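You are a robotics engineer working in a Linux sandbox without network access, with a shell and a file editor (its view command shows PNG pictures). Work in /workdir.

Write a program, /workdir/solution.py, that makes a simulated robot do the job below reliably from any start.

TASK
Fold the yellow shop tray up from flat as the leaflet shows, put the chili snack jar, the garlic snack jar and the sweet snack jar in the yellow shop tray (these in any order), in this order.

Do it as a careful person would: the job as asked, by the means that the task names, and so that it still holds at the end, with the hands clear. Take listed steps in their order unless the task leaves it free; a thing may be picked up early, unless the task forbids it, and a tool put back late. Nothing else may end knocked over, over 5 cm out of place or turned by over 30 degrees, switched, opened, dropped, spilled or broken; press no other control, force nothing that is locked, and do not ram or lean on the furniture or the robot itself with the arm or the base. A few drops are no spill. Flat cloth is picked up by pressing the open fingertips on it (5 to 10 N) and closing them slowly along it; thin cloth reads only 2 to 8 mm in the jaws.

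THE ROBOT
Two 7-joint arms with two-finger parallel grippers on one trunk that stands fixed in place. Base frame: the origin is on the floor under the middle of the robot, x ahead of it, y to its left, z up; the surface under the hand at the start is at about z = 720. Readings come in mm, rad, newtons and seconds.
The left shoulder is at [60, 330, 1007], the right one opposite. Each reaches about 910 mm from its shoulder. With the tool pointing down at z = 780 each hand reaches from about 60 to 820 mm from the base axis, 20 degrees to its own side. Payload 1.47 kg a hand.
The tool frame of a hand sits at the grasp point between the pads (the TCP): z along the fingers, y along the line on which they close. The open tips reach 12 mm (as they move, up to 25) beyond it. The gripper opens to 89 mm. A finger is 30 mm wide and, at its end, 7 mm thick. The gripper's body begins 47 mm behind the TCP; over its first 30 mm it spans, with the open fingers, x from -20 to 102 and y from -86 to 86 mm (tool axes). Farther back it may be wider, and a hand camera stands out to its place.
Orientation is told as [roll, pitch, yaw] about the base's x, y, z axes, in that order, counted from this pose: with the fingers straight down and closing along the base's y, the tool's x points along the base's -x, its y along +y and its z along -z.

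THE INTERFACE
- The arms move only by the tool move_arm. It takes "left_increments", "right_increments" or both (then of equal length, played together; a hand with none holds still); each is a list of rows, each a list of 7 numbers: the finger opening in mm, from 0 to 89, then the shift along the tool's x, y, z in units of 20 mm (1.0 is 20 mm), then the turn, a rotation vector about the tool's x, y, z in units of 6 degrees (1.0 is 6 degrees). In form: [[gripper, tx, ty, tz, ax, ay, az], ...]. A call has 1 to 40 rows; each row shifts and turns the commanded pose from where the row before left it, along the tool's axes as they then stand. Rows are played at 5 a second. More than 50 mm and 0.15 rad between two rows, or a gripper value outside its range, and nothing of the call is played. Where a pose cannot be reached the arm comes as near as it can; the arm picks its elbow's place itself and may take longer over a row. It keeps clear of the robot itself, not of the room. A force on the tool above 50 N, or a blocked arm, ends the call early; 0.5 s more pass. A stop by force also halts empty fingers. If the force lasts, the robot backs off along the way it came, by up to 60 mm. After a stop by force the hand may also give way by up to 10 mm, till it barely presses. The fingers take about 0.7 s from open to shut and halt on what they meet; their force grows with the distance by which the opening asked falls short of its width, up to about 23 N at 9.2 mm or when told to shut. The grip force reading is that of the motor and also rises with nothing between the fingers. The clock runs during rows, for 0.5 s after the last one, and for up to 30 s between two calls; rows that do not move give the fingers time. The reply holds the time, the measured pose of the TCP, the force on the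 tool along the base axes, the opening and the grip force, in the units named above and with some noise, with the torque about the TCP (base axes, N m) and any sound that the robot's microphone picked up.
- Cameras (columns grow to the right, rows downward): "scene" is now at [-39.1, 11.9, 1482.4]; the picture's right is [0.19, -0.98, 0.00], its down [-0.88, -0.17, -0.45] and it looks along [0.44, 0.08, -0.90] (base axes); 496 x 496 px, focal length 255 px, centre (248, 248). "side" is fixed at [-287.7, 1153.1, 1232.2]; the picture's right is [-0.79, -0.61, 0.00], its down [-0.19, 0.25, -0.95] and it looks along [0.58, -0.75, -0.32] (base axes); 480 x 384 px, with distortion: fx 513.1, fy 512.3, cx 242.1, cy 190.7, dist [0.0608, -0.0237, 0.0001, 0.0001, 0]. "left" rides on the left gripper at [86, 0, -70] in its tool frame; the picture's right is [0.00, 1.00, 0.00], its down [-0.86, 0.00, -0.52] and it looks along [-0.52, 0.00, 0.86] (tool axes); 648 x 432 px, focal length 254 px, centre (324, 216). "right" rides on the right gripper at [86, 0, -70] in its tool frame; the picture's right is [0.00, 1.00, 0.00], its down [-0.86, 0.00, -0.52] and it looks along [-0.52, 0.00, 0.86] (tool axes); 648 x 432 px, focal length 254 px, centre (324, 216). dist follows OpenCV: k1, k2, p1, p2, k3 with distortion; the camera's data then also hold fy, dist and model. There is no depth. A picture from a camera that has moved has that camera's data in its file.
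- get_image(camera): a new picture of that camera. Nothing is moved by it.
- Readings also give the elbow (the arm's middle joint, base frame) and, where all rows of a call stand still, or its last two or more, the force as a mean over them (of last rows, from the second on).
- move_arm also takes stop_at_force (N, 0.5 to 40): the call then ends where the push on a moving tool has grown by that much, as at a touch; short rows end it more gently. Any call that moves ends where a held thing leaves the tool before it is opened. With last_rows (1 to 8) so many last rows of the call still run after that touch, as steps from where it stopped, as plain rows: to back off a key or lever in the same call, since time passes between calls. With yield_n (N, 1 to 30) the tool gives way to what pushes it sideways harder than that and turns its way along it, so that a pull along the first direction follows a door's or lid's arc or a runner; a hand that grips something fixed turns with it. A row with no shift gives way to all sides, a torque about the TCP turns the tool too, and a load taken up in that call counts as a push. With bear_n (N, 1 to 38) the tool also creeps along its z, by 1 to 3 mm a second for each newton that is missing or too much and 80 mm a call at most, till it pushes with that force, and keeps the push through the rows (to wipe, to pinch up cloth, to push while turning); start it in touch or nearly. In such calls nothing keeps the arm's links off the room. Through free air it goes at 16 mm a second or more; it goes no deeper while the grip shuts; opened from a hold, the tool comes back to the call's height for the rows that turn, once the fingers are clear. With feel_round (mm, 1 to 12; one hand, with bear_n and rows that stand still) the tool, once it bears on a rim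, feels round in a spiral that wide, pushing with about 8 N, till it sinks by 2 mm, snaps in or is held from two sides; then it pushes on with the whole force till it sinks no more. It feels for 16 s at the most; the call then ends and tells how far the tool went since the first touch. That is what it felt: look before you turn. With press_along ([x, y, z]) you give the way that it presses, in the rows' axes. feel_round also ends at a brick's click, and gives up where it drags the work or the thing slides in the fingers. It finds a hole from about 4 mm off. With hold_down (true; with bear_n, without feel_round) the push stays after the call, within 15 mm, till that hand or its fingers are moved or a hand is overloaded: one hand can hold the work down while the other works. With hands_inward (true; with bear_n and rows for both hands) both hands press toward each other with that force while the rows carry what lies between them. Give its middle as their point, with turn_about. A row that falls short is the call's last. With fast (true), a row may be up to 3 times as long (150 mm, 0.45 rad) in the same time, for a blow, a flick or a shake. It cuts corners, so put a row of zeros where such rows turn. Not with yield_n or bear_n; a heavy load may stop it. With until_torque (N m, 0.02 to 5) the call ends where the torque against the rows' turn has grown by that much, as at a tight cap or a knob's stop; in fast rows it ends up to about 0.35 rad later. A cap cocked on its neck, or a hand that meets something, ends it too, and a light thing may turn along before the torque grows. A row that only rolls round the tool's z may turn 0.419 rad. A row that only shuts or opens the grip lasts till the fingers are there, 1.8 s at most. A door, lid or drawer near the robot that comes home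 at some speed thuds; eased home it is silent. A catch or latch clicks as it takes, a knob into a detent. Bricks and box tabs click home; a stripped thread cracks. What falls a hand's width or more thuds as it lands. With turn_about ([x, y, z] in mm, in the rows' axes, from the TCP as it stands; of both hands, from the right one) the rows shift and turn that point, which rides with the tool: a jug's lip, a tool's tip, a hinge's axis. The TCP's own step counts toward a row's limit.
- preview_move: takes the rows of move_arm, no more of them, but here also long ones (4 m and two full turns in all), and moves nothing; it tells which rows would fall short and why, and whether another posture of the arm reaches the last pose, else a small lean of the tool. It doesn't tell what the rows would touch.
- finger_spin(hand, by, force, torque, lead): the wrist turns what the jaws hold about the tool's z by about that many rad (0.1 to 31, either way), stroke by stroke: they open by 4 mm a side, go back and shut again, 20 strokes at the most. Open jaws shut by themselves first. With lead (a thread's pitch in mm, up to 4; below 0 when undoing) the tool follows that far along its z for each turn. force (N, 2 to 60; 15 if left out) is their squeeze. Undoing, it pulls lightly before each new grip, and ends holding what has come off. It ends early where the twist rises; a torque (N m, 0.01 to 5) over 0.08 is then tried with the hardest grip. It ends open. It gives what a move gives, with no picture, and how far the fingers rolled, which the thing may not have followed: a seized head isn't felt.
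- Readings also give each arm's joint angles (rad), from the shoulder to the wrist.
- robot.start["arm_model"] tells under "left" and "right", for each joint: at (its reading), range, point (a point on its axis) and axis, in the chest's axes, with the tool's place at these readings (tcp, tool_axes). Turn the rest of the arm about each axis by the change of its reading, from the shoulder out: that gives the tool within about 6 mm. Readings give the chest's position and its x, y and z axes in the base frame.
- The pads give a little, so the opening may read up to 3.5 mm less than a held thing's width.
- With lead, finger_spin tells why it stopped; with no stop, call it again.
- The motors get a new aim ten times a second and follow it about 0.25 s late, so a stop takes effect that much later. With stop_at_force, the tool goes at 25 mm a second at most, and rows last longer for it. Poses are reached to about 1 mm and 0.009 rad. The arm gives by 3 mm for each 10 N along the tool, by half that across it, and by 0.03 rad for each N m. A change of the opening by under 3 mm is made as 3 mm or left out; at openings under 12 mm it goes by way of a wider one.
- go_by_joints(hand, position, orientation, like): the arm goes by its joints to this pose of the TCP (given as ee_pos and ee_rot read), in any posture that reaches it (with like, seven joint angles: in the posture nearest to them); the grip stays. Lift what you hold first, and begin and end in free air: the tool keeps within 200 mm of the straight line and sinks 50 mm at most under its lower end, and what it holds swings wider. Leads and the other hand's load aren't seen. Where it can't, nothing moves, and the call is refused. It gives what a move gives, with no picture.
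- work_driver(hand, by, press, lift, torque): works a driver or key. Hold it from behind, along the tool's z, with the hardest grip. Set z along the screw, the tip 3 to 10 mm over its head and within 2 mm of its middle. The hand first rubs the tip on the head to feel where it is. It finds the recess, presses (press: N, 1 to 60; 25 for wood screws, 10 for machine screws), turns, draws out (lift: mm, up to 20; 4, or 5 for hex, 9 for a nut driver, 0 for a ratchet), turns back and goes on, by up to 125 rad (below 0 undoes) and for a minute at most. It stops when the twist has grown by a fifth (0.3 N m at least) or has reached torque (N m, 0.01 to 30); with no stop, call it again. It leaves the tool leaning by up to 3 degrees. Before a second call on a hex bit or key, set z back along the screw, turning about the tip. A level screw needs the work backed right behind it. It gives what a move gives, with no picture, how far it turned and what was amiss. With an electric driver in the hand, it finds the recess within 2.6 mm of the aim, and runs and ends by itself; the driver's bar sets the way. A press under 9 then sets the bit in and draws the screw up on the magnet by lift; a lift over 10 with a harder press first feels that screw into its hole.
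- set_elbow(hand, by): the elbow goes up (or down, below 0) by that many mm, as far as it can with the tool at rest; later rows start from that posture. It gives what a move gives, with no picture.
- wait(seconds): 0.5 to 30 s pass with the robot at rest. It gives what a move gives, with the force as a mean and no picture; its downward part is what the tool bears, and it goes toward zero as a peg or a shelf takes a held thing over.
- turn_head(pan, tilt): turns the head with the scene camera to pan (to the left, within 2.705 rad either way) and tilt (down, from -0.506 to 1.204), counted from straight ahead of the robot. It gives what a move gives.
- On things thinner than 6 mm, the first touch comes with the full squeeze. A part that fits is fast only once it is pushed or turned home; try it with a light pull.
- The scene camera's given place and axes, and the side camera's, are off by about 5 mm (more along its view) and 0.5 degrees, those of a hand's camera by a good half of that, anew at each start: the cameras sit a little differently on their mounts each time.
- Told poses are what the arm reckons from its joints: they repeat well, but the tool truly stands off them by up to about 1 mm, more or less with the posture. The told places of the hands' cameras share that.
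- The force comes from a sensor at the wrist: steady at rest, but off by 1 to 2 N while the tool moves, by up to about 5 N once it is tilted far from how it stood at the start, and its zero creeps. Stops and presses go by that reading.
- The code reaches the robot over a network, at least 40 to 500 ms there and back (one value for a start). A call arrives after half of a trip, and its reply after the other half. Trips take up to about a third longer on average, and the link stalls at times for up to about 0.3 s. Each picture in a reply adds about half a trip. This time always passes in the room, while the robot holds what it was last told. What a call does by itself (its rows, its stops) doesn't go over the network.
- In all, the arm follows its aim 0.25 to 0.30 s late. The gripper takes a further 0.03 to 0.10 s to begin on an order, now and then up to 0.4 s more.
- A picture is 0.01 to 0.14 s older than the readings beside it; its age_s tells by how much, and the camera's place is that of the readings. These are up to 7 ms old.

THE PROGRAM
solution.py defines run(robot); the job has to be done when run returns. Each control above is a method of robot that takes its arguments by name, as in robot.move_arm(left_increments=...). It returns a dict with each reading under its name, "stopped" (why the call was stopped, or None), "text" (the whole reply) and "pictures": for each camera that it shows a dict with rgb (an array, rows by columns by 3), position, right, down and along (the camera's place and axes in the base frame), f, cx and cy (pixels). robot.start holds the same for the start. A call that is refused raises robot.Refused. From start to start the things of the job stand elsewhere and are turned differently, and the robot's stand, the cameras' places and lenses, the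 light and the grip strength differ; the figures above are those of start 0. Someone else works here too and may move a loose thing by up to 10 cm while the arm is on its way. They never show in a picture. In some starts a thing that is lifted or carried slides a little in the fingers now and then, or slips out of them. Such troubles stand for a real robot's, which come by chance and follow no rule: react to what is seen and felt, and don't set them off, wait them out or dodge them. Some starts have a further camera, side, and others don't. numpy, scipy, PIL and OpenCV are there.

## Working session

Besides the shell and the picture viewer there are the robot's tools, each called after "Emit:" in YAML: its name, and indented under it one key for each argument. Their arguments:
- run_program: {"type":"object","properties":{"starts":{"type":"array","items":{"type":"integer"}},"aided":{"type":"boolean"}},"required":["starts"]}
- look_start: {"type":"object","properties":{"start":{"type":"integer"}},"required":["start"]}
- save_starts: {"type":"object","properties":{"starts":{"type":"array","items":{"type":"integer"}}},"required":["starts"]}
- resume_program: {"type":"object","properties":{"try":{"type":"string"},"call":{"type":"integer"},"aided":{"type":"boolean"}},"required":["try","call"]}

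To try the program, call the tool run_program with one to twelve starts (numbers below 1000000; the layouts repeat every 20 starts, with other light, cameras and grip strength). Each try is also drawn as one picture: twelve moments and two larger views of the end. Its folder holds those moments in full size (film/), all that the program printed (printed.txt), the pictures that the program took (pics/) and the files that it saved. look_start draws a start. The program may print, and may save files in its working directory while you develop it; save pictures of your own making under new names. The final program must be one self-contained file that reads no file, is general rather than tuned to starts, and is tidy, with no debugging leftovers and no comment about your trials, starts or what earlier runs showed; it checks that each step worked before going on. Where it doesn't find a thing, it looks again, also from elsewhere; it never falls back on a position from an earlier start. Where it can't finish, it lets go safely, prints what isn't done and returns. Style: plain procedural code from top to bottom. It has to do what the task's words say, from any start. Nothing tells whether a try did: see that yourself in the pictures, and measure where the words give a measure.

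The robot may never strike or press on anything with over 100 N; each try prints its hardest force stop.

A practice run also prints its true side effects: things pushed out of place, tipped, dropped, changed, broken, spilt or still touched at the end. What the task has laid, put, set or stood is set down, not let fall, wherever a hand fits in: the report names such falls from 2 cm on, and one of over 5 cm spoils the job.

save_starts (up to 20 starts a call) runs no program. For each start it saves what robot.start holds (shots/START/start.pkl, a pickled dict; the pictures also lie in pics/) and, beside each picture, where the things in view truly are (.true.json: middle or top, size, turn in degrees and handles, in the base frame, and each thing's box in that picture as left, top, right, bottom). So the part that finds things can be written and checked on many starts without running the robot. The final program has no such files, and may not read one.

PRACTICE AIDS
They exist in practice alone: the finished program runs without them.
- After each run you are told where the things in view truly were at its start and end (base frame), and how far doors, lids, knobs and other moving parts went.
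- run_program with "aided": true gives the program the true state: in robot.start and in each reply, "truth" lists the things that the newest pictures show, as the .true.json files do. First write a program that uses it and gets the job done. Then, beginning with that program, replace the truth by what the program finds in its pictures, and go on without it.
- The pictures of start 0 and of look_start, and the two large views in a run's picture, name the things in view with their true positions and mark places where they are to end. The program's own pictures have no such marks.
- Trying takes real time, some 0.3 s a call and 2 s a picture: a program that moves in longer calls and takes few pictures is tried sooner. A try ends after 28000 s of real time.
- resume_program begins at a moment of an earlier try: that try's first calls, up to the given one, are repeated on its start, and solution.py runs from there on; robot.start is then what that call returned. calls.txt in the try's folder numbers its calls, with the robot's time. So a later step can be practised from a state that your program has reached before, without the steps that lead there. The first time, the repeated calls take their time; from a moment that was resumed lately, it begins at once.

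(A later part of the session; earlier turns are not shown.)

View /workdir/v/a.png

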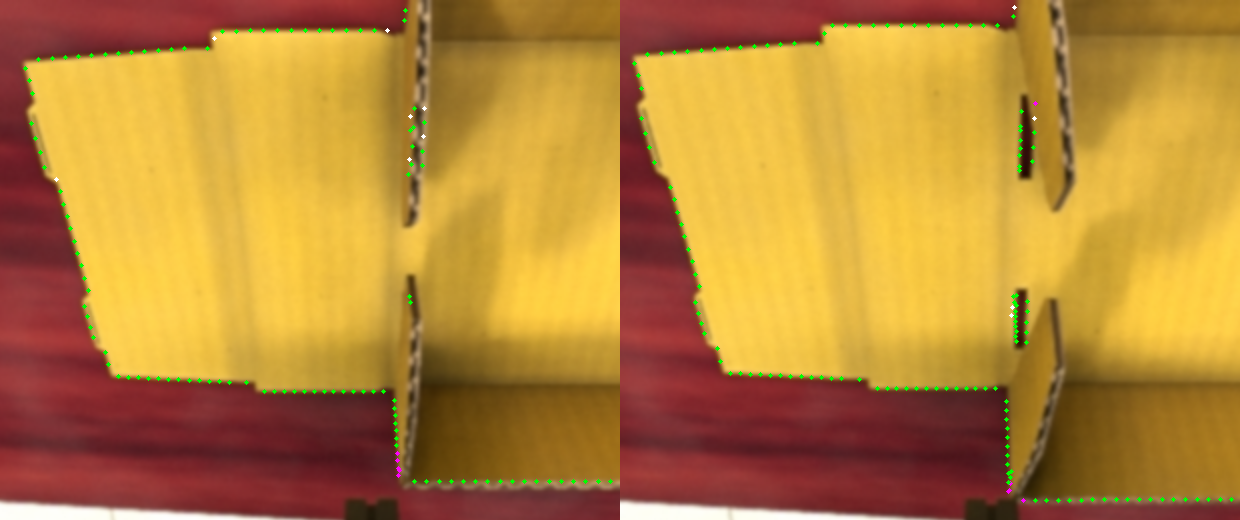

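```bash
cd /workdir && wc -l src/*.py && cat src/a_head.py src/b_move.py
```

```text
   57 src/a_head.py
  175 src/b_move.py
  304 src/c_see.py
  283 src/d_fold.py
   83 src/e_jars.py
   66 src/z_aid.py
  968 total
"""Fold the yellow shop tray up from flat, then stand the three snack jars in it.

Places on the tray are written (u, v, w), in mm from the middle of its floor, as seen by one
hand: u runs toward that hand's end of the tray, v a quarter turn left of u, w up from the
table. The blank looks the same from both ends, so each step serves for either hand.
Angles are in degrees.
"""
import re

import cv2
import numpy as np
from scipy.linalg import eigvalsh
from scipy.ndimage import map_coordinates
from scipy.optimize import least_squares
from scipy.spatial.transform import Rotation

X, Y, Z = np.eye(3)
HANDS = ("left", "right")
OTHER = {"left": "right", "right": "left"}
SHOULDER = {"left": np.array([60.0, 330.0]), "right": np.array([60.0, -330.0])}
DOWN = np.diag([-1.0, 1.0, -1.0])
STILL = (None, None, None, 25)
TABLE = 720.0
REACH = 700.0
HEAD_POSES = ((0.1, 1.0), (-0.3, 0.95), (0.5, 0.95))

# The flat blank: where its creases run, and the outline of each kind of panel.
CARD = 3.0
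WALL_CREASE = 56.5
EAR_CREASE = 105.0
FLAP_CREASES = (108.2, 161.2, 168.0)
FLOOR = np.array([[108.2, -56.5], [108.2, 56.5], [-108.2, 56.5], [-108.2, -56.5]])
SLOT = np.array([[99.0, 18.0], [103.3, 18.0], [103.3, 41.3], [99.0, 41.3]])
WALL = np.array([[105.0, 56.5], [105.0, 109.5], [-105.0, 109.5], [-105.0, 56.5]])
EAR = np.array([[105.0, 59.5], [153, 59.5], [157, 63.5], [157, 92.3], [131.5, 106], [105, 107.5]])
FLAP = (np.array([[108.2, -58.0], [161.2, -58.0], [161.2, 58.0], [108.2, 58.0]]),
        np.array([[161.2, -54.0], [168.0, -54.0], [168.0, 54.0], [161.2, 54.0]]),
        np.array([[168.0, -54.0], [219.0, -51.2], [219.0, 51.2], [168.0, 54.0]]))
TAB = np.array([[219.0, 18.5], [222.0, 20.5], [222.0, 38.5], [219.0, 40.5]])
PLACE = ["x", "y", "yaw"]
FOLDS = ([("wall", hand) for hand in HANDS]
         + [("ear", hand, side) for hand in HANDS for side in (-1, 1)]
         + [("flap", hand, crease) for hand in HANDS for crease in range(3)])

JARS = ("chili", "garlic", "sweet")
JAR_RADIUS = 25.0
JAR_HEIGHT = 68.0

# What is known while the job runs: the robot, its last reply, the aims of the hands,
# the errors of the cameras, the tray and the jars.
job = {}


class Trouble(Exception):
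    """A step did not work."""


# ---------------------------------------------------------------- geometry

def unit(vector):
    return np.asarray(vector, float) / np.linalg.norm(vector)


def cos_sin(angle):
    return np.cos(np.radians(angle)), np.sin(np.radians(angle))


def matrix(vector):
    return cv2.Rodrigues(np.radians(vector))[0]


def turn(axis, angle):
    return matrix(unit(axis) * angle)


def turn_between(first, second):
    return np.degrees(Rotation.from_matrix(first.T @ second).as_rotvec())


def camera_toward(direction):
    """Axes of a hand that points down and has its camera on the given side."""
    return np.column_stack([direction, np.cross(-Z, direction), -Z])


def tip_depth(opening):
    """How far the fingertips stand beyond the TCP; they swing on links as they open."""
    return np.sqrt(55.0 ** 2 - (opening / 2 - 9) ** 2) - 30.0


def frame(hand, tray=None):
    """Origin and axes of (u, v, w) for this hand."""
    tray = tray or job["tray"]
    return np.array([tray["x"], tray["y"], TABLE]), turn(Z, tray["yaw"] + 180 * (hand == "left"))


# ---------------------------------------------------------------- moving
# A way is a list of aims: (TCP, axes, opening, mm a row), with None for what stays as it is.

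def aim_for(hand, position, axes, opening, point=(0, 0, 0), step=25):
    """The aim that brings a point of the tool, counted from between its tips, to a position.

    At the end of its reach the hand leans outward.
    """
    outward = position[:2] - SHOULDER[hand]
    lean = np.clip((np.linalg.norm(outward) - REACH) / 4.4, 0, 25)
    axes = turn([outward[1], -outward[0], 0], lean) @ axes
    return position - axes @ np.add(point, tip_depth(opening) * Z), axes, opening, step


def at(hand, place, axes, opening, point=(0, 0, 0), step=25):
    """The same for a place and axes in (u, v, w)."""
    origin, base = frame(hand)
    return aim_for(hand, origin + base @ place, base @ axes, opening, point, step)


def shifted(hand, shift, step=25):
    return job[hand][0] + frame(hand)[1] @ shift, None, None, step


def swing(hand, aim):
    """The way to an aim that turns the hand round the side on which its wrist has room."""
    lowest = -45 if hand == "left" else -315
    start, axes, _ = job[hand]
    first, last = [(np.degrees(np.arctan2(-a[0, 1], a[1, 1])) - lowest) % 360 + lowest
                   for a in (axes, aim[1])]
    return [(start + (aim[0] - start) * part, turn(Z, (last - first) * part) @ axes) + aim[2:]
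            for part in (1 / 3, 2 / 3)] + [aim]


def measured(hand):
    reply = job["reply"]
    axes = Rotation.from_euler("xyz", reply[hand + "_ee_rot"]).as_matrix() @ DOWN
    return np.array(reply[hand + "_ee_pos"], float), axes


def tip(hand, point=(0, 0, 0)):
    """Where a point of the tool, counted from between its tips, is in (u, v, w)."""
    origin, base = frame(hand)
    position, axes = measured(hand)
    return (position + axes @ np.add(point, tip_depth(job[hand][2]) * Z) - origin) @ base


def force(hand):
    return job["reply"][hand + "_ft_force"] @ frame(hand)[1]


def poses_along(hand, way):
    """Cut a way into one pose a row."""
    poses = [job[hand]]
    for aim in way:
        position, axes, _ = poses[-1]
        goal, goal_axes, opening = [old if new is None else new for old, new in zip(poses[-1], aim)]
        twist = turn_between(axes, goal_axes)
        rows = max(1, np.linalg.norm(goal - position) / aim[3], np.linalg.norm(twist) / 7.5)
        for part in np.linspace(0, 1, int(np.ceil(rows - 1e-6)) + 1)[1:]:
            poses.append((position + (goal - position) * part, axes @ matrix(twist * part), opening))
    return poses


def rows_between(poses):
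    return [[float(opening), *((goal - position) @ axes / 20).tolist(),
             *(turn_between(axes, goal_axes) / 6).tolist()]
            for (position, axes, _), (goal, goal_axes, opening) in zip(poses, poses[1:])]


def move_both(ways, **options):
    """Play a way for each hand named. A stop that was not asked for raises Trouble."""
    while ways:
        poses = {hand: poses_along(hand, way) for hand, way in ways.items()}
        count = max(len(track) for track in poses.values())
        poses = {hand: track + track[-1:] * (count - len(track)) for hand, track in poses.items()}
        rows = {hand + "_increments": rows_between(track[:41]) for hand, track in poses.items()}
        reply = job["reply"] = job["robot"].move_arm(**rows, **options)
        job["clicks"] += " ".join(re.findall(r"heard:.*", reply["text"])).count("click")
        stop = reply["stopped"] or ""
        played = min(40, count - 1)
        if "left the tool" in stop:
            played = max(1, int(re.search(r"row (\d+)", stop).group(1)) - 1)
        for hand, track in poses.items():
            position, axes, opening = track[played]
            if "as was asked" in stop:
                position = measured(hand)[0]
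            elif stop:
                position, axes = measured(hand)
            elif "bear_n" in options:
                along = axes @ options.get("press_along", Z)
                position = position + along * ((measured(hand)[0] - position) @ along)
            job[hand] = position, axes, opening
        if "as was asked" in stop:
            return
        # Card that springs off a finger is also told as a thing leaving the tool.
        if stop and "left the tool" not in stop:
            raise Trouble(stop)
        if job["carrier"] and reply[job["carrier"] + "_width"] < JAR_RADIUS:
            raise Trouble("the jar is not in the fingers")
        ways = {hand: [pose + (25,) for pose in track[played + 1:]]
                for hand, track in poses.items() if played + 1 < count}


def move(hand, way, **options):
    move_both({hand: way}, **options)


def settle(hand):
    """In free air, take the pose that was reached as the aim: a press leaves the two apart."""
    job[hand] = measured(hand) + job[hand][2:]


def touch_down(hand, depth, newtons, step=1.0):
    """Lower the hand until it touches; tell whether it did."""
    move(hand, [shifted(hand, -depth * Z, step)], stop_at_force=newtons)
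    return bool(job["reply"]["stopped"])


def rise(hand, height):
    """Go straight up until the tips are so high above the table."""
    lift = max(0.0, TABLE + height + tip_depth(job[hand][2]) - job[hand][0][2])
    move(hand, [(job[hand][0] + lift * Z, None, None, 18), STILL])
    settle(hand)


def park(*hands):
    """Take hands up and to their own side, clear of the work and of the head's view."""
    ways = {}
    for hand in hands:
        position = job[hand][0]
        aside = np.array([370, 1.1 * SHOULDER[hand][1], TABLE + 270])
        ways[hand] = [(np.append(position[:2], max(position[2], TABLE + 170)), None, None, 25),
                      (aside, None, None, 30), STILL]
    move_both(ways)
```

```bash
cd /workdir && cat src/c_see.py
```

```text
# ---------------------------------------------------------------- seeing

def picture(camera):
    """A new picture, with its yellow and its colourless parts (the robot's own) marked."""
    view = dict(job["robot"].get_image(camera=camera)["pictures"][camera], name=camera)
    rgb = cv2.GaussianBlur(view["rgb"].astype(np.float32), (0, 0), 0.6)
    yellow = has_colour(rgb, "card")
    plain = (rgb.min(2) > 0.65 * rgb.max(2) - 12) & ~yellow
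    view.update(rgb=rgb, tint=rgb[..., 1] - rgb[..., 2], yellow=np.float32(yellow),
                plain=np.float32(plain), axes=np.column_stack([view["right"], view["down"], view["along"]]))
    return view


def camera_pose(view, errors=None):
    error = (errors or job["errors"])[view["name"]]
    return view["position"] + view["axes"] @ error[:3], view["axes"] @ matrix(error[3:])


def project(view, points, errors=None):
    position, axes = camera_pose(view, errors)
    seen = (points - position) @ axes
    centre = np.array([view["cx"], view["cy"]]) - 0.5
    return view["f"] * seen[..., :2] / np.maximum(seen[..., 2:], 5.0) + centre


def sample(image, pixels, outside=0.0):
    return map_coordinates(image, [pixels[..., 1], pixels[..., 0]], order=1, cval=outside)


def colours(view, points):
    pixels = project(view, points)
    return np.stack([sample(channel, pixels, np.nan) for channel in cv2.split(view["rgb"])], axis=-1)


def has_colour(rgb, name):
    """Where the colour is that of the card, of a jar's lid, or of what the jars hold."""
    red, green, blue = np.moveaxis(rgb, -1, 0)
    if name == "card":
        return (green - blue > 0.34 * (green + blue + 30)) & (red > 0.9 * green) & (green > 0.45 * red)
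    if name == "chili":
        return (red > 1.9 * green) & (green > 0.95 * blue) & (red > 60)
    if name == "garlic":
        return (rgb.min(-1) > 0.68 * rgb.max(-1)) & (red > 95)
    if name == "sweet":
        return (green > 1.15 * red) & (green > 1.2 * blue) & (green > 40)
    return (green > 1.2 * blue) & (green > 0.45 * red) & (red > 1.1 * green)


def hinged(pose, point, axis, angle):
    origin, axes = pose
    bend = turn(axis, angle)
    return origin + axes @ (point - bend @ point), axes @ bend


def panels(tray):
    """The pose and outline of each panel; the floor and its slots come first."""
    floors = {hand: (frame(hand, tray)[0] + CARD / 2 * Z, frame(hand, tray)[1]) for hand in HANDS}
    parts = {("floor",): (floors["right"], FLOOR)}
    parts.update({("slot", hand, side): (floors[hand], SLOT * [1, side])
                  for hand in HANDS for side in (-1, 1)})
    for hand, pose in floors.items():
        for side, owner in ((-1, hand), (1, OTHER[hand])):
            wall = hinged(pose, side * WALL_CREASE * Y, side * X, tray["wall", owner])
            ear = hinged(wall, EAR_CREASE * X, -Y, tray["ear", hand, side])
            parts["wall", owner] = wall, WALL * [1, side]
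            parts["ear", hand, side] = ear, EAR * [1, side]
        for crease, shape in enumerate(FLAP):
            pose = hinged(pose, FLAP_CREASES[crease] * X, -Y, tray["flap", hand, crease])
            parts["flap", hand, crease] = pose, shape
        parts.update({("tab", hand, side): (pose, TAB * [1, side]) for side in (-1, 1)})
    return parts


def faces(view, parts):
    """The corners of that face of each panel which is turned to the camera."""
    return {name: origin + shape @ axes[:, :2].T
            + axes[:, 2] * CARD / 2 * np.sign((view["position"] - origin) @ axes[:, 2])
            for name, ((origin, axes), shape) in parts.items()}


def silhouette(view, shown):
    mask = np.zeros(view["yellow"].shape, np.uint8)
    for name, corners in shown.items():
        polygon = np.int32(project(view, corners) * 16)
        cv2.fillConvexPoly(mask, polygon, int(name[0] != "slot"), shift=4)
    return mask


def cover(views, tray):
    """How well a tray would cover the yellow in the views and spare the other colours."""
    parts = panels(tray)
    total = 0.0
    for view in views:
        mask = silhouette(view, faces(view, parts))[::3, ::3] > 0
        yellow, plain = view["yellow"][::3, ::3], view["plain"][::3, ::3]
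        total += (2 * yellow[mask] + 0.8 * plain[mask] - 1).sum() / (yellow.sum() + 50)
    return total


def corner_pixels(view, parts, errors=None):
    return project(view, np.vstack(list(faces(view, parts).values())), errors)


def outline(view, parts, errors):
    """Points along the tray's outline, as mixes of its corners, and their outward normals."""
    sizes = [len(shape) for _, shape in parts.values()]
    corners = np.eye(sum(sizes))
    mixes, sides = [], []
    for first, (_, shape) in zip(np.cumsum([0] + sizes), parts.values()):
        for this in range(len(shape)):
            after = (this + 1) % len(shape)
            length = np.linalg.norm(shape[after] - shape[this])
            for part in np.arange(2.5, length - 2, 4) / length:
                sides.append(corners[first + after] - corners[first + this])
                mixes.append(corners[first + this] + part * sides[-1])
    pixels = corner_pixels(view, parts, errors)
    mixes, normals = np.array(mixes), np.array(sides) @ pixels @ [[0, 1], [-1, 0]]
    normals /= np.linalg.norm(normals, axis=1, keepdims=True) + 1e-9
    points = mixes @ corner_pixels(view, parts)
    mask = np.float32(silhouette(view, faces(view, parts)))
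    fall = sample(mask, points - 2.5 * normals, np.nan) - sample(mask, points + 2.5 * normals, np.nan)
    keep = np.abs(np.nan_to_num(fall)) > 0.9
    return mixes[keep], normals[keep] * np.sign(fall[keep])[:, None]


def edges_near(view, points, normals, reach):
    """How far out from each point the yellow ends (NaN: nowhere), and which points are hidden."""
    steps = np.arange(-reach - 3, reach + 9.1, 0.5)
    line = points[:, None] + steps[:, None] * normals[:, None]
    tint, yellow = sample(view["tint"], line), sample(view["yellow"], line)
    plain = sample(view["plain"], line, 1.0)
    ground = 1 - yellow - plain > 0.5
    middle = np.arange(6, len(steps) - 18)
    ends = ((yellow[:, middle - 4] > 0.5) & (yellow[:, middle + 3] < 0.5)
            & np.any([ground[:, middle + out] for out in range(3, 18, 2)], axis=0))
    inside, outside = tint[:, middle - 2], tint[:, middle + 2]
    fall = (inside - outside) / (np.maximum(tint[:, middle - 6], inside).clip(0) + 25)
    strength = ends * fall / (1 + abs(steps[middle]) / reach)
    best = middle[strength.argmax(1)]
    around = best[:, None] + np.arange(-4, 5)
    slope = np.maximum(-np.diff(np.take_along_axis(tint, around, 1)), 1e-6)
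    offsets = (slope * (steps[around[:, 1:]] - 0.25)).sum(1) / slope.sum(1)
    offsets[strength.max(1) < 0.06] = np.nan
    return offsets, np.isnan(offsets) & (plain[:, abs(steps) < 6].mean(1) > 0.3)


def fit(views, tray, cameras=()):
    """Fit the tray's outline to the views, and with it the mounting errors of the cameras named.

    Gives the tray, the errors, and the share of the outline that was found where it belongs,
    counted along the direction in which that share is least.
    """
    free = PLACE + [fold for fold in FOLDS if tray[fold] > 3]
    spread = np.array([30, 30, 10] + [4] * (len(free) - 3) + [3, 3, 5, 0.4, 0.4, 0.4] * len(cameras))
    start = np.concatenate([[tray[key] for key in free]] + [job["errors"][name] for name in cameras])

    def unpack(change):
        values = start + change * spread
        errors = dict(zip(cameras, values[len(free):].reshape(-1, 6)))
        return {**tray, **dict(zip(free, values))}, {**job["errors"], **errors}

    def misfit(change):
        guess, errors = unpack(change)
        parts = panels(guess)
        gaps = np.concatenate([((mixes @ corner_pixels(view, parts, errors) - found) * normals).sum(1)
                               for view, mixes, normals, found in matches])
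        return np.append(np.sign(gaps) * np.sqrt(np.log1p((gaps * 6 / reach) ** 2)), weights * change)

    change = np.zeros(len(start))
    for reach in (20, 12, 6, 4, 3):
        guess, errors = unpack(change)
        parts = panels(guess)
        matches, met, due = [], np.zeros((2, 2)), 4 * np.eye(2)
        for view in views:
            mixes, normals = outline(view, parts, errors)
            points = mixes @ corner_pixels(view, parts, errors)
            offsets, hidden = edges_near(view, points, normals, reach)
            seen = ~np.isnan(offsets)
            found = points + offsets[:, None] * normals
            matches.append((view, mixes[seen], normals[seen], found[seen]))
            met += normals[seen].T @ normals[seen]
            due += normals[~hidden].T @ normals[~hidden]
        # The folds keep their angles until the tray as a whole is in its place.
        weights = np.ones(len(start))
        weights[3:len(free)] = 1 if reach < 10 else 15
        change = least_squares(misfit, change, max_nfev=8).x
    return *unpack(change), eigvalsh(met, due)[0]


def slide_to_cover(views, tray):
    """Shift and turn the tray, in ever smaller steps, to where it covers the yellow best."""
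    best = cover(views, tray)
    for step in (32, 16, 8, 4, 2):
        while True:
            trials = [{**tray, key: tray[key] + sign * size} for sign in (-1, 1)
                      for key, size in zip(PLACE, (step, step, step / 2))]
            scores = [cover(views, trial) for trial in trials]
            if max(scores) <= best:
                break
            best, tray = max(scores), trials[int(np.argmax(scores))]
    return tray


def search_tray(views):
    """Look for the tray all over the part of the table that the hands can reach."""
    trials = [dict(job["tray"], x=x, y=y) for x in range(280, 720, 60) for y in range(-300, 480, 60)]
    trials = sorted(trials, key=lambda trial: -cover(views, trial))[:2] + [job["tray"]]
    trials = [slide_to_cover(views, dict(trial, yaw=trial["yaw"] + twist))
              for trial in trials for twist in (-30, 0, 30)]
    tray = max(trials, key=lambda trial: cover(views, trial))
    return fit(views, tray, [view["name"] for view in views])


def head_picture(pan, tilt):
    job["robot"].turn_head(pan=pan, tilt=tilt)
    job["robot"].wait(seconds=0.5)
    return picture("scene")


def look(*cameras, fold=None):
    """Find the tray anew, and how far a fold stands; tell by how many mm it lay off."""
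    before = tray = job["tray"]
    views = job["views"] = [picture(camera) for camera in cameras]
    if fold:
        tray = max(({**tray, fold: angle} for angle in range(0, 112, 4)), key=lambda t: cover(views, t))
    tray, _, share = fit(views, tray)
    for pan, tilt in HEAD_POSES:
        if share < 0.55:
            tray, _, share = search_tray(views + [head_picture(pan, tilt)])
    if share < 0.45:
        raise Trouble("the tray is not to be seen in the shape it should have")
    job["tray"] = tray
    return np.linalg.norm([(tray[key] - before[key]) * size for key, size in zip(PLACE, (1, 1, 2))])


def hover(ways, *cameras):
    """Go to aims over the tray, given by ways(), until a look shows it where they expect it."""
    for _ in range(5):
        move_both({hand: way + [STILL] for hand, way in ways().items()})
        if look(*cameras) < 6:
            return
    raise Trouble("the tray does not stay in one place")


def ear_angle(view, hand, side):
    """How far an ear is folded in, from its cut top edge: a dark line across the yellow."""
    ear, darkness = ("ear", hand, side), {0: 0.12}
    for angle in range(40, 141, 2):
        (origin, axes), shape = panels({**job["tray"], ear: angle})[ear]
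        edge = np.vstack([np.linspace(shape[5], shape[4], 20)[5:], np.linspace(shape[4], shape[3], 20)])
        across = np.arange(-5, 5.1, 0.5)[:, None, None] * axes[:, 2]
        tint = sample(view["tint"], project(view, origin + edge @ axes[:, :2].T + across)).clip(0).mean(1)
        beside = np.minimum(tint[:-14], tint[14:])
        darkness[angle] = max((beside - tint[7:-7]) / (beside + 5))
    job["score"] = max(darkness.values())
    return max(darkness, key=darkness.get)


def table_front(view):
    """The x at which the colour that lies round the tray ends, on the robot's side."""
    tray = job["tray"]
    xs, ys = np.meshgrid(np.arange(tray["x"], 100, -3), np.arange(-250, 330, 6) + tray["y"], indexing="ij")
    rgb = colours(view, np.dstack([xs, ys, np.full_like(xs, TABLE)]))
    card = has_colour(rgb, "card")
    hue = (rgb + 5) / (rgb + 5).sum(2, keepdims=True)
    table = np.nanmedian(hue[:40][~card[:40]], axis=0)
    share = (card | (np.linalg.norm(hue - table, axis=2) < 0.15)).mean(1)
    beyond = np.flatnonzero(share[35:] < 0.3)
    return xs[35 + beyond[0] if len(beyond) else -1, 0]


def lid_scores(view, name, centres, margin):
    """For each centre, how clearly this jar's round lid lies there, over its tan contents."""
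    away = centres - camera_pose(view)[0]
    bearings = np.arctan2(away[:, 1], away[:, 0])[:, None] + np.radians(np.arange(-105, 255, 15))
    spokes = np.dstack([np.cos(bearings), np.sin(bearings), np.zeros_like(bearings)])
    core = colours(view, centres[:, None] + 10 * spokes[:, ::4])
    inner = colours(view, centres[:, None] + (JAR_RADIUS - margin) * spokes)
    # The lid's side shows toward the camera, so only the far part of its rim is sharp.
    outer = colours(view, centres[:, None] + (JAR_RADIUS + margin) * spokes[:, :15])
    foot = colours(view, centres[:, None] + 20 * spokes[:, 15:] - (JAR_HEIGHT - 8) * Z)
    contrast = np.sort(np.linalg.norm(inner[:, :15] - outer, axis=2), axis=1)[:, 1:]
    lid = np.hstack([core, inner])
    uneven = np.linalg.norm(lid - lid.mean(1, keepdims=True), axis=2).mean(1)
    from_above = np.linalg.norm(away[:, :2], axis=1) < 0.3 * abs(away[:, 2])
    filled = from_above | (has_colour(foot, "contents").mean(1) > 0.3)
    likely = filled & (has_colour(lid, name).mean(1) > 0.7)
    score = np.exp(np.log(contrast + 1).mean(1)) / (uneven + 0.1 * np.linalg.norm(lid.mean(1), axis=1) + 1)
    return np.nan_to_num(likely * score)


def find_lid(view, name, around, span):
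    """The middle of this jar's lid, if the view shows it upright within span of a place."""
    best = np.append(around[:2], TABLE + CARD + JAR_HEIGHT)
    blur = 1.6 * np.linalg.norm(best - view["position"]) / view["f"]
    for step, extent in ((4.0, span), (0.75, 6)):
        steps = np.arange(-extent, extent + 0.1, step)
        centres = best + np.dstack(np.meshgrid(steps, steps, 0.0)).reshape(-1, 3)
        scores = lid_scores(view, name, centres, max(step, blur, 2))
        best = centres[scores.argmax()]
    job["score"] = scores.max()
    return best if scores.max() > 1.6 else None
```

```bash
cd /workdir && cat src/d_fold.py src/e_jars.py src/z_aid.py
```

```text
# ---------------------------------------------------------------- holding the tray

def stand_by(*hands):
    """Bring hands over their own ends of the tray; only there have they room to turn."""
    aims = {hand: at(hand, (140, -40, 120), camera_toward(-Y), job[hand][2]) for hand in hands}
    move_both({hand: [(aims[hand][0], None, None, 25)] for hand in hands})
    return {hand: swing(hand, aims[hand]) for hand in hands}


def press_direction(hand):
    """Down and a little toward the shoulder, since the arm gives outward under load."""
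    return unit(np.append(0.38 * unit(SHOULDER[hand] - job[hand][0][:2]), -1))


def hold(hand, place, opening, newtons):
    """Pin the tray's floor to the table with both fingertips."""
    axes = camera_toward(-Y)
    for _ in range(3):
        hover(lambda: stand_by(*HANDS), *HANDS)
        hover(lambda: {hand: [at(hand, (*place, 110), axes, opening),
                              at(hand, (*place, 70), axes, opening)]}, OTHER[hand])
        move(hand, [at(hand, (*place, 5), axes, opening, step=15), STILL])
        settle(hand)
        free = force(hand)[2]
        move(hand, [STILL] * 9, bear_n=newtons, hold_down=True,
             press_along=(press_direction(hand) @ job[hand][1]).tolist())
        if force(hand)[2] - free > newtons / 2 and tip(hand)[2] < 7 and look(OTHER[hand]) < 8:
            return
        let_up(hand)
    raise Trouble("the tray could not be held down")


def let_up(hand):
    """Take the load off the fingertips, so that they drag nothing along, and lift them."""
    for _ in range(3):
        push = force(hand)
        if push[2] < 5:
            break
        back = press_direction(hand) @ frame(hand)[1] * (0.42 * push[2] + 1)
        move(hand, [shifted(hand, 0.35 * push * [1, 1, 0] - back, 4)])
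    move(hand, [shifted(hand, 5 * Z, 3)])
    rise(hand, 100)


def make_room(x, y, yaw):
    """Slide the blank by its left flap to where both hands can get at it from all sides."""
    hand, axes = "left", camera_toward(-X)
    for _ in range(9):
        hover(lambda: {hand: swing(hand, at(hand, (165, 0, 85), axes, 89))}, hand)
        start = job["tray"]
        missing = np.subtract((x, y, yaw), [start[key] for key in PLACE])
        if np.hypot(*missing[:2]) < 10 and abs(missing[2]) < 3:
            return
        stroke = 1.3 * missing / max(1, np.hypot(*missing[:2]) / 55, abs(missing[2]) / 16)
        move(hand, [at(hand, (165, 0, 5), axes, 89, step=15), STILL])
        settle(hand)
        move(hand, [STILL] * 4, bear_n=10)
        height = job[hand][0][2] - tip_depth(89) - TABLE
        way = []
        for part in np.linspace(0, 1, int(max(np.hypot(*stroke[:2]) / 10, abs(stroke[2]) / 1.5)) + 3):
            # A move away from the jars comes before the turn that swings a flap toward them.
            done = stroke * [part, min(1, 2 * part) if stroke[1] > 0 else part, part]
            job["tray"] = {**start, **{key: start[key] + by for key, by in zip(PLACE, done)}}
            way.append(at(hand, (165, 0, height), axes, 89))
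        move(hand, way + [STILL], bear_n=10)
        rise(hand, 85)
        job["tray"] = slide_to_cover([picture(hand)], job["tray"])
    raise Trouble("the blank could not be slid into the clear")


def calibrate():
    """Learn how the cameras sit on their mounts, from the flat blank seen from several sides."""
    for _ in range(3):
        move_both(stand_by(*HANDS))
        views = []
        for place, side in (((175, 0, 90), -X), ((110, 0, 170), X), ((140, 0, 130), -Y)):
            move_both({hand: swing(hand, at(hand, place, camera_toward(side), 89)) + [STILL] * 2
                       for hand in HANDS})
            views += [picture(hand) for hand in HANDS]
        views.append(picture("scene"))
        tray, errors, share = fit(views, job["tray"], list(job["errors"]))
        if share > 0.75:
            job.update(tray=tray, errors=errors)
            return
        look(*HANDS)
    raise Trouble("the blank does not look the same from all sides")


# ---------------------------------------------------------------- folding

def get_under(hand, edge, outward, opening, newtons, bite):
    """Wedge the fingers' bevels under an edge that lies on the table, one after the other.

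    Gives how much farther out than expected the edge was felt.
    """
    axes, across, half = camera_toward(-abs(outward)), np.cross(outward, Z), opening / 2 + 2
    first, second = [(sign * half * across - 15 * outward) @ axes for sign in (1, -1)]
    axes = turn(across, 1) @ axes
    lead, roll = np.degrees(2 / half), turn(outward, -np.degrees(3.6 / half))
    start = edge + half * across + 7 * outward + 4 * Z
    move(hand, [at(hand, start, turn(Z, -lead) @ axes, opening, first, 20), STILL])
    settle(hand)
    touch_down(hand, 9, 1.5)
    table = tip(hand, first)[2]
    move(hand, [STILL] * 3 + [shifted(hand, 2.5 * Z, 1), STILL], bear_n=newtons,
         press_along=(-frame(hand)[1] @ outward @ job[hand][1]).tolist())
    job[hand] = measured(hand)[:1] + job[hand][1:]
    origin, base = frame(hand)
    felt = (job[hand][0] + job[hand][1] @ (first + tip_depth(opening) * Z) - origin) @ base
    one = np.append(felt[:2], table + 9.3) - bite * outward
    two = one - roll @ across * 2 * half
    follow = turn(Z, 1.2 * lead)
    move(hand, [at(hand, one, turn(Z, -lead) @ roll @ axes, opening, first, 2),
                at(hand, one, roll @ axes, opening, first, 1.5),
                at(hand, two, follow @ roll @ axes, opening, second, 1.5),
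                at(hand, two, follow @ axes, opening, second, 3),
                at(hand, two, axes, opening, second, 2)])
    return (felt - edge) @ outward


def fold_wall(hand, u, pin):
    """Fold this hand's long wall far over and keep it there a while, as it springs back."""
    axes, opening, crease = camera_toward(-Y), 44, ("wall", hand)

    def on_wall(angle):
        cos, sin = cos_sin(angle)
        radius, point = (53, (-15, 0, -8)) if angle <= 70 else (44, (-15, 0, 0))
        place = (u, -(WALL_CREASE + off + radius * cos + 1.5 * sin), 1.5 + radius * sin - 1.5 * cos)
        return at(hand, place, turn(X, np.clip(angle / 2 - 10, 0, 24) - 1) @ axes, opening, point, 6)

    for newtons in (10.5, 12, 9, 13, 11):
        hold(OTHER[hand], pin, 89, 36)
        move(hand, [at(hand, (140, -110, 90), axes, opening), at(hand, (u, -135, 70), axes, opening)])
        off = 0.0
        if job["tray"][crease] < 12:
            off = get_under(hand, np.array([u, -109.5, 0]), -Y, opening, newtons, 1.5)
        else:
            move(hand, [at(hand, (u, -135, 5), axes, opening, step=15)])
        move(hand, [on_wall(angle) for angle in (15, 20, 25, 30, *np.linspace(40, 135.5, 10))])
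        job["robot"].wait(seconds=12)
        move(hand, [on_wall(angle) for angle in np.linspace(135.5, 50, 7)] + [STILL])
        rise(hand, 90)
        let_up(OTHER[hand])
        move_both(stand_by(*HANDS))
        look(*HANDS, fold=crease)
        if job["tray"][crease] > 68:
            return
    raise Trouble("a long wall does not stay up")


def bend_ear(hand, side, farthest):
    """Sweep an ear inward with the shut fingers, well past square, as it springs back."""
    def on_ear(angle, height=None, step=9):
        cos, sin = cos_sin(angle)
        place = (np.array([EAR_CREASE, 60.5 * side, height or np.interp(angle, (90, 130), (18, 13))])
                 + (34 + max(0, angle - 110) / 6) * np.array([cos, -side * sin, 0])
                 + (1.5 + 13 * abs(sin) + 15 * abs(cos)) * np.array([sin, side * cos, 0]))
        return at(hand, place, camera_toward(-Y), 0, step=step)

    move(hand, [on_ear(-18, 75, 25), STILL, on_ear(-18, step=20)]
         + [on_ear(angle) for angle in np.linspace(0, farthest, 12)] + [STILL] * 10)
    move(hand, [on_ear(angle) for angle in np.linspace(farthest, 65, 5)] + [on_ear(65, 75, 25)])


def fold_ears(hand):
    hold(OTHER[hand], (70, -20), 30, 30)
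    sides = (-1, 1)
    for farthest in (164, 170, 176):
        for side in sides:
            bend_ear(hand, side, farthest)
        move(hand, [at(hand, (115, 55, 95), camera_toward(-Y), 0), STILL])
        view = picture(hand)
        job["tray"].update({("ear", hand, side): ear_angle(view, hand, side) for side in (-1, 1)})
        sides = [side for side in (-1, 1) if job["tray"]["ear", hand, side] < 82]
        if not sides:
            return
    if min(job["tray"]["ear", hand, side] for side in sides) < 70:
        raise Trouble("an ear does not stay folded in")


def raise_flap(hand):
    """Lift this hand's end flap off the table so that a finger fits under it."""
    axes, opening, crease = camera_toward(-X), 54, ("flap", hand, 0)

    def on_flap(angle, beyond=0):
        cos, sin = cos_sin(angle)
        radius = 112 + off - min(angle, 30) / 12 + beyond
        place = (108 + radius * cos + 1.5 * sin, 0, 1.5 + radius * sin - 1.5 * cos)
        return at(hand, place, axes, opening, (15, 0, -7), 8)

    for newtons in (4.5, 6, 3.5, 7):
        move(hand, [at(hand, (200, 0, 110), camera_toward(-Y), opening)])
        move(hand, swing(hand, at(hand, (243, 0, 100), axes, opening)))
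        off = 0.0
        if job["tray"][crease] < 6:
            off = get_under(hand, 220 * X, X, opening, newtons, 0.8)
        else:
            move(hand, [at(hand, (243, 0, 5), axes, opening, step=15)])
        move(hand, [on_flap(angle) for angle in (8, 15, 22, 30, 40, 50, 60, 70)] + [STILL] * 5)
        move(hand, [on_flap(angle) for angle in np.linspace(70, 25, 5)]
             + [on_flap(25, 15), at(hand, (250, 0, 130), axes, opening), STILL])
        settle(hand)
        move(hand, swing(hand, at(hand, (190, -30, 130), camera_toward(-Y), 0)) + [STILL])
        look(hand, fold=crease)
        if job["tray"][crease] > 16:
            return
    raise Trouble("an end flap does not come off the table")


def brace(hand):
    """Pull both long walls nearly upright by pressing on the tops of this end's ears.

    The other end rolls over only between walls that lean neither out nor in.
    """
    axes = camera_toward(X)
    move_both(stand_by(hand))
    hover(lambda: {hand: swing(hand, at(hand, (EAR_CREASE, 0, 100), axes, 89))}, *HANDS)
    move(hand, [at(hand, (EAR_CREASE, 0, 60), axes, 89)]
         + [at(hand, (EAR_CREASE, 0, height), axes, opening, step=1)
            for height, opening in ((54, 89), (53, 85), (52.5, 81), (52, 77), (51.2, 72))] + [STILL] * 3)


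def roll_flap(hand):
    """Stand the end wall up, roll it in over the ears and pinch its tabs up to their slots."""
    axes = camera_toward(-Y)

    def inner_finger(u, w, opening, step=8):
        return at(hand, (u + opening / 2, 0, w), axes, opening, step=step)

    def circling(u, w, radius, angles, opening):
        return [inner_finger(u + radius * cos, w + radius * sin, opening)
                for cos, sin in map(cos_sin, angles)]

    low = min(35, 110 * cos_sin(job["tray"]["flap", hand, 0])[1] - 18)
    move(hand, [inner_finger(235, 125, 0, 25), inner_finger(235, low, 0, 20)]
         + circling(128, -6, 102, (28, 35, 45, 55, 65), 0) + circling(121, -5.5, 102, (75, 90), 54)
         + circling(117, 49, 46, (105, 115, 130, 140, 150, 160), 54))
    move(hand, [inner_finger(*stage, 4) for stage in ((64, 52, 54), (68, 38, 48), (72, 26, 40), (72, 14, 40))])
    move(hand, [inner_finger(*stage, 4) for stage in ((76, 8, 36), (82, 7.5, 29), (87, 7.5, 23))] + [STILL])
    move(hand, [inner_finger(91, 8, 19, 2), inner_finger(95, 8, 15, 2), STILL, STILL])


def lock_flap(hand):
    """Pinch the doubled wall at its foot, then press on its top until the tabs click home."""
    axes, clicks = camera_toward(-Y), job["clicks"]
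    for u in (101, 102.5, 99.5):
        move(hand, [at(hand, (104.7, 0, 8.5), axes, job[hand][2], step=12), STILL,
                    (None, None, 0, 25), STILL, (None, None, 30, 25), STILL])
        rise(hand, 75)
        move(hand, [at(hand, (u, 0, 75), axes, 0), STILL, STILL, at(hand, (u, 0, 61), axes, 0, step=8)])
        touch_down(hand, 12, 10, 1.5)
        rise(hand, 75)
        if job["clicks"] > clicks:
            return True
        move(hand, [at(hand, (102, 0, 75), axes, 36), STILL])
    return False


def close_end(hand):
    roll_flap(hand)
    if not lock_flap(hand):
        raise Trouble("the tabs of an end wall do not click in")
    job["tray"].update({fold: 88 for fold in FOLDS if fold[0] == "wall" or fold[1] == hand})


def fold_tray():
    fold_wall("left", -20, (100, -46))
    fold_wall("right", 60, (25, -36))
    fold_ears("left")
    let_up("right")
    fold_ears("right")
    raise_flap("right")
    let_up("left")
    brace("left")
    close_end("right")
    let_up("left")
    hold("right", (55, -20), 30, 30)
    raise_flap("left")
    close_end("left")
    let_up("right")
    hover(lambda: stand_by(*HANDS), *HANDS)


# ---------------------------------------------------------------- the jars

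def survey():
    """With the hands aside, find the tray and the jars by the head's camera."""
    park(*HANDS)
    jars, tray_view = {}, None
    for pan, tilt in HEAD_POSES:
        view = head_picture(pan, tilt)
        tray, _, share = search_tray([view])
        if tray_view is None and share > 0.55:
            job["tray"], tray_view = tray, view
        for name in JARS:
            if jars.get(name) is None:
                jars[name] = find_lid(view, name, np.array([480, -100]), 300)
        if tray_view is not None and all(lid is not None for lid in jars.values()):
            job["jars"] = jars
            return tray_view
    raise Trouble("the tray and the three jars are not all to be seen")


def spot(u):
    """Where the lid of a jar is that stands in the tray at u, counted toward the right."""
    origin, base = frame("right")
    return origin + base @ (u, 2, CARD + JAR_HEIGHT)


def grip_axes(hand, name):
    """Axes for taking a jar, with the fingers and the camera clear of the other jars."""
    def room(axes):
        fingers = job["jars"][name] + np.outer((-45, 45), axes[:, 1])
        return min(85, *(np.linalg.norm(fingers - lid, axis=1).min()
                         for other, lid in job["jars"].items() if other != name))

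    base = frame(hand)[1]
    return max((base @ turn(Z, angle) @ camera_toward(-X) for angle in (0, 25, -25, 50, -50, 75, -75)), key=room)


def place_jar(name, u):
    hand = "right"
    far = {h: max(np.linalg.norm(p[:2] - SHOULDER[h]) for p in (spot(u), job["jars"][name])) for h in HANDS}
    if far["right"] > max(REACH, far["left"]):
        hand = "left"
    park(OTHER[hand])
    rise(hand, 120)
    for _ in range(6):
        lid, axes = job["jars"][name], grip_axes(hand, name)
        move(hand, swing(hand, aim_for(hand, lid + 45 * Z, axes, 80)) + [STILL])
        seen = find_lid(picture(hand), name, lid, 130)
        if seen is None:
            raise Trouble("jar not seen")
        job["jars"][name] = seen
        if np.linalg.norm(seen - lid) < 6:
            break
    move(hand, [aim_for(hand, seen + 20 * Z, axes, 80), aim_for(hand, seen - 34 * Z, axes, 80, step=15), STILL])
    move(hand, [(None, None, 0, 25), STILL])
    width = job["reply"][hand + "_width"]
    point = (tip_depth(width) - tip_depth(0)) * Z
    depth = seen[2] - TABLE - tip(hand, point)[2]
    job["carrier"] = hand
    move(hand, [shifted(hand, 90 * Z, 10)])
    hover(lambda: {hand: swing(hand, aim_for(hand, spot(u) + (90 - depth) * Z, frame(hand)[1] @ camera_toward(-X), 0, point, 18))}, hand)
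    touch_down(hand, 70, 4, 5) or touch_down(hand, 30, 3, 1.5)
    job["carrier"] = None
    move(hand, [(None, None, 72, 25), STILL])
    rise(hand, 120)
    job["jars"][name] = spot(u)
    find_lid(picture(hand), name, spot(u), 40)


def run(robot):
    job.update(robot=robot, reply=robot.start, clicks=0, carrier=None,
               errors={camera: np.zeros(6) for camera in (*HANDS, "scene")},
               tray=dict(dict.fromkeys(FOLDS, 0.0), x=450.0, y=0.0, yaw=-90.0))
    for hand in HANDS:
        job[hand] = measured(hand) + (89,)
    view = survey()
    make_room(max(table_front(view) + 143, 370), np.mean([lid[1] for lid in job["jars"].values()]) + 345, -88)
    calibrate()
    fold_tray()
    names = sorted(JARS, key=lambda name: np.linalg.norm(job["jars"][name][:2] - SHOULDER["left"]))
    for name, u in zip(names, (-59, 0, 59)):
        place_jar(name, u)
    park(*HANDS)


# ================= development hooks
import sys, time, pickle, traceback
np.set_printoptions(precision=1, suppress=True, linewidth=220)
NAMES = {'back wall':('wall','left'),'front wall':('wall','right'),'left back ear':('ear','left',-1),'left front ear':('ear','left',1),'right front ear':('ear','right',-1),'right back ear':('ear','right',1)}
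for _h in HANDS:
    for _k,_n in enumerate(('outer wall','wall top','inner wall')): NAMES[_h+' '+_n]=('flap',_h,_k)
PIV={'':(0,0),'back wall':(0,56.5),'front wall':(0,-56.5),'left outer wall':(-108.2,0),'right outer wall':(108.2,0)}
D={'T':{},'n':0,'log':[]}
def short(k): return k[0][0]+k[1][0].upper()+(str(k[2]) if len(k)>2 else '')
def balls(p,R,g):
    B=np.array([[0,s*y,z,r] for s in (1,-1) for y,z,r in ((g/2+5,0,18),(38+g*.31,-50,24),(16,-85,40))]+[[0,0,-135,42],[0,0,-190,42],[0,0,-250,45],[84,0,-75,28],[65,0,-125,25]],float)
    return p+B[:,:3]@R.T,B[:,3]
def caller(): return '>'.join(f.name for f in traceback.extract_stack() if f.name in globals() and f.name not in ('run','move','move_both','caller','fold_tray','wrap','picture'))
class Spy:
    def __init__(s,r): s.r=r; s.start=r.start; s.Refused=r.Refused
    def __getattr__(s,name):
        def call(**k):
            r=getattr(s.r,name)(**k); D['n']+=1; D['t']=r.get('time',D.get('t',0))
            if name=='get_image':
                D['T'].update({t['name']:t for t in r.get('truth',[])}); r['pictures'][k['camera']]['call']=D['n']
            if name=='move_arm':
                D['T']={}; job['reply']=r
                ex=[l[:230] for l in r['text'].split('\n') if not l.startswith(('left_','right_','time','chest','head','stops so far','left joints','right joints')) and 'as much as was asked' not in l]
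                (a,p),(b,q)=[balls(*measured(h),r[h+'_width']) for h in HANDS]; m=(np.linalg.norm(a[:,None]-b,axis=2)-p[:,None]-q).min()
                print('   m',D['n'],r['time'],caller(),*['%s %s F%s g%.0f'%(h[0],tip(h),force(h),r[h+'_width']) for h in HANDS if h+'_increments' in k],'CLOSE %.0f'%m if m<8 else '')
                if ex: print('NOTE',D['n'],caller(),ex)
            return r
        return call
def true_place():
    A=[];B=[]
    for n,t in D['T'].items():
        if n.startswith('yellow') and n[17:] in PIV: A.append(PIV[n[17:]]); B.append(t.get('pivot',t['centre'])[:2])
    if len(A)<2: return None
    A=np.array(A,float);B=np.array(B,float); ang=np.degrees(np.angle((((B-B.mean(0))@[1,1j])*((A-A.mean(0))@[1,-1j])).sum()))
    return np.r_[B.mean(0)-turn(Z,ang)[:2,:2]@A.mean(0),ang]
def wrap(name,after):
    f=globals()[name]
    def g(*a,**k):
        r=f(*a,**k); after(r,*a,**k); return r
    globals()[name]=g
def after_fit(r,views,tray,cameras=()):
    p=true_place(); t=r[0]; e=np.array([t[k] for k in PLACE]); tr={NAMES[n[17:]]:x['now'] for n,x in D['T'].items() if n[17:] in NAMES}
    print('FIT',D['n'],caller(),''.join(v['name'][0] for v in views),'%.2f'%r[2],e,'err %s'%(e-p) if p is not None else '',' '.join('%s %.0f'%(short(k),t[k])+('/%.0f'%tr[k] if k in tr else '') for k in FOLDS if t[k]>3 or tr.get(k,0)>3))
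    if len(views)>5: print('CAL',r[1])
    D['log'].append(('fit',[(v['call'],v['name']) for v in views],dict(tray),dict(job['errors']),p,tr))
wrap('fit',after_fit)
def after_ear(r,view,hand,side):
    print('EAR',D['n'],hand,side,r,[x['now'] for n,x in D['T'].items() if NAMES.get(n[17:])==('ear',hand,side)]); D['log'].append(('ear',view['call'],hand,side,dict(job['tray']),dict(job['errors'])))
wrap('ear_angle',after_ear)
def after_lid(r,view,name,around,span):
    t=D['T'].get(name+' snack jar',{}).get('centre'); print('LID',D['n'],view['name'],name,'%.1f'%job.get('score',0),r,t); D['log'].append(('lid',view['call'],view['name'],name,around,span,dict(job['errors']),t))
wrap('find_lid',after_lid)
for _f in ('fold_wall','fold_ears','raise_flap','brace','close_end','place_jar'):
    def _w(f=globals()[_f],n=_f):
        def g(*a,**k):
            print('STEP',D['n'],D.get('t'),n,a); D['log'].append(('job',D['n'],pickle.dumps({k:v for k,v in job.items() if k not in ('robot','reply','views')}))); return f(*a,**k)
        return g
    globals()[_f]=_w()
real_run=run
def run(robot):
    try: real_run(Spy(robot))
    except Trouble as e: print('TROUBLE',e)
    finally: pickle.dump(D['log'],open('log.pkl','wb'))
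    print('END',D['t'],job['clicks'])
```

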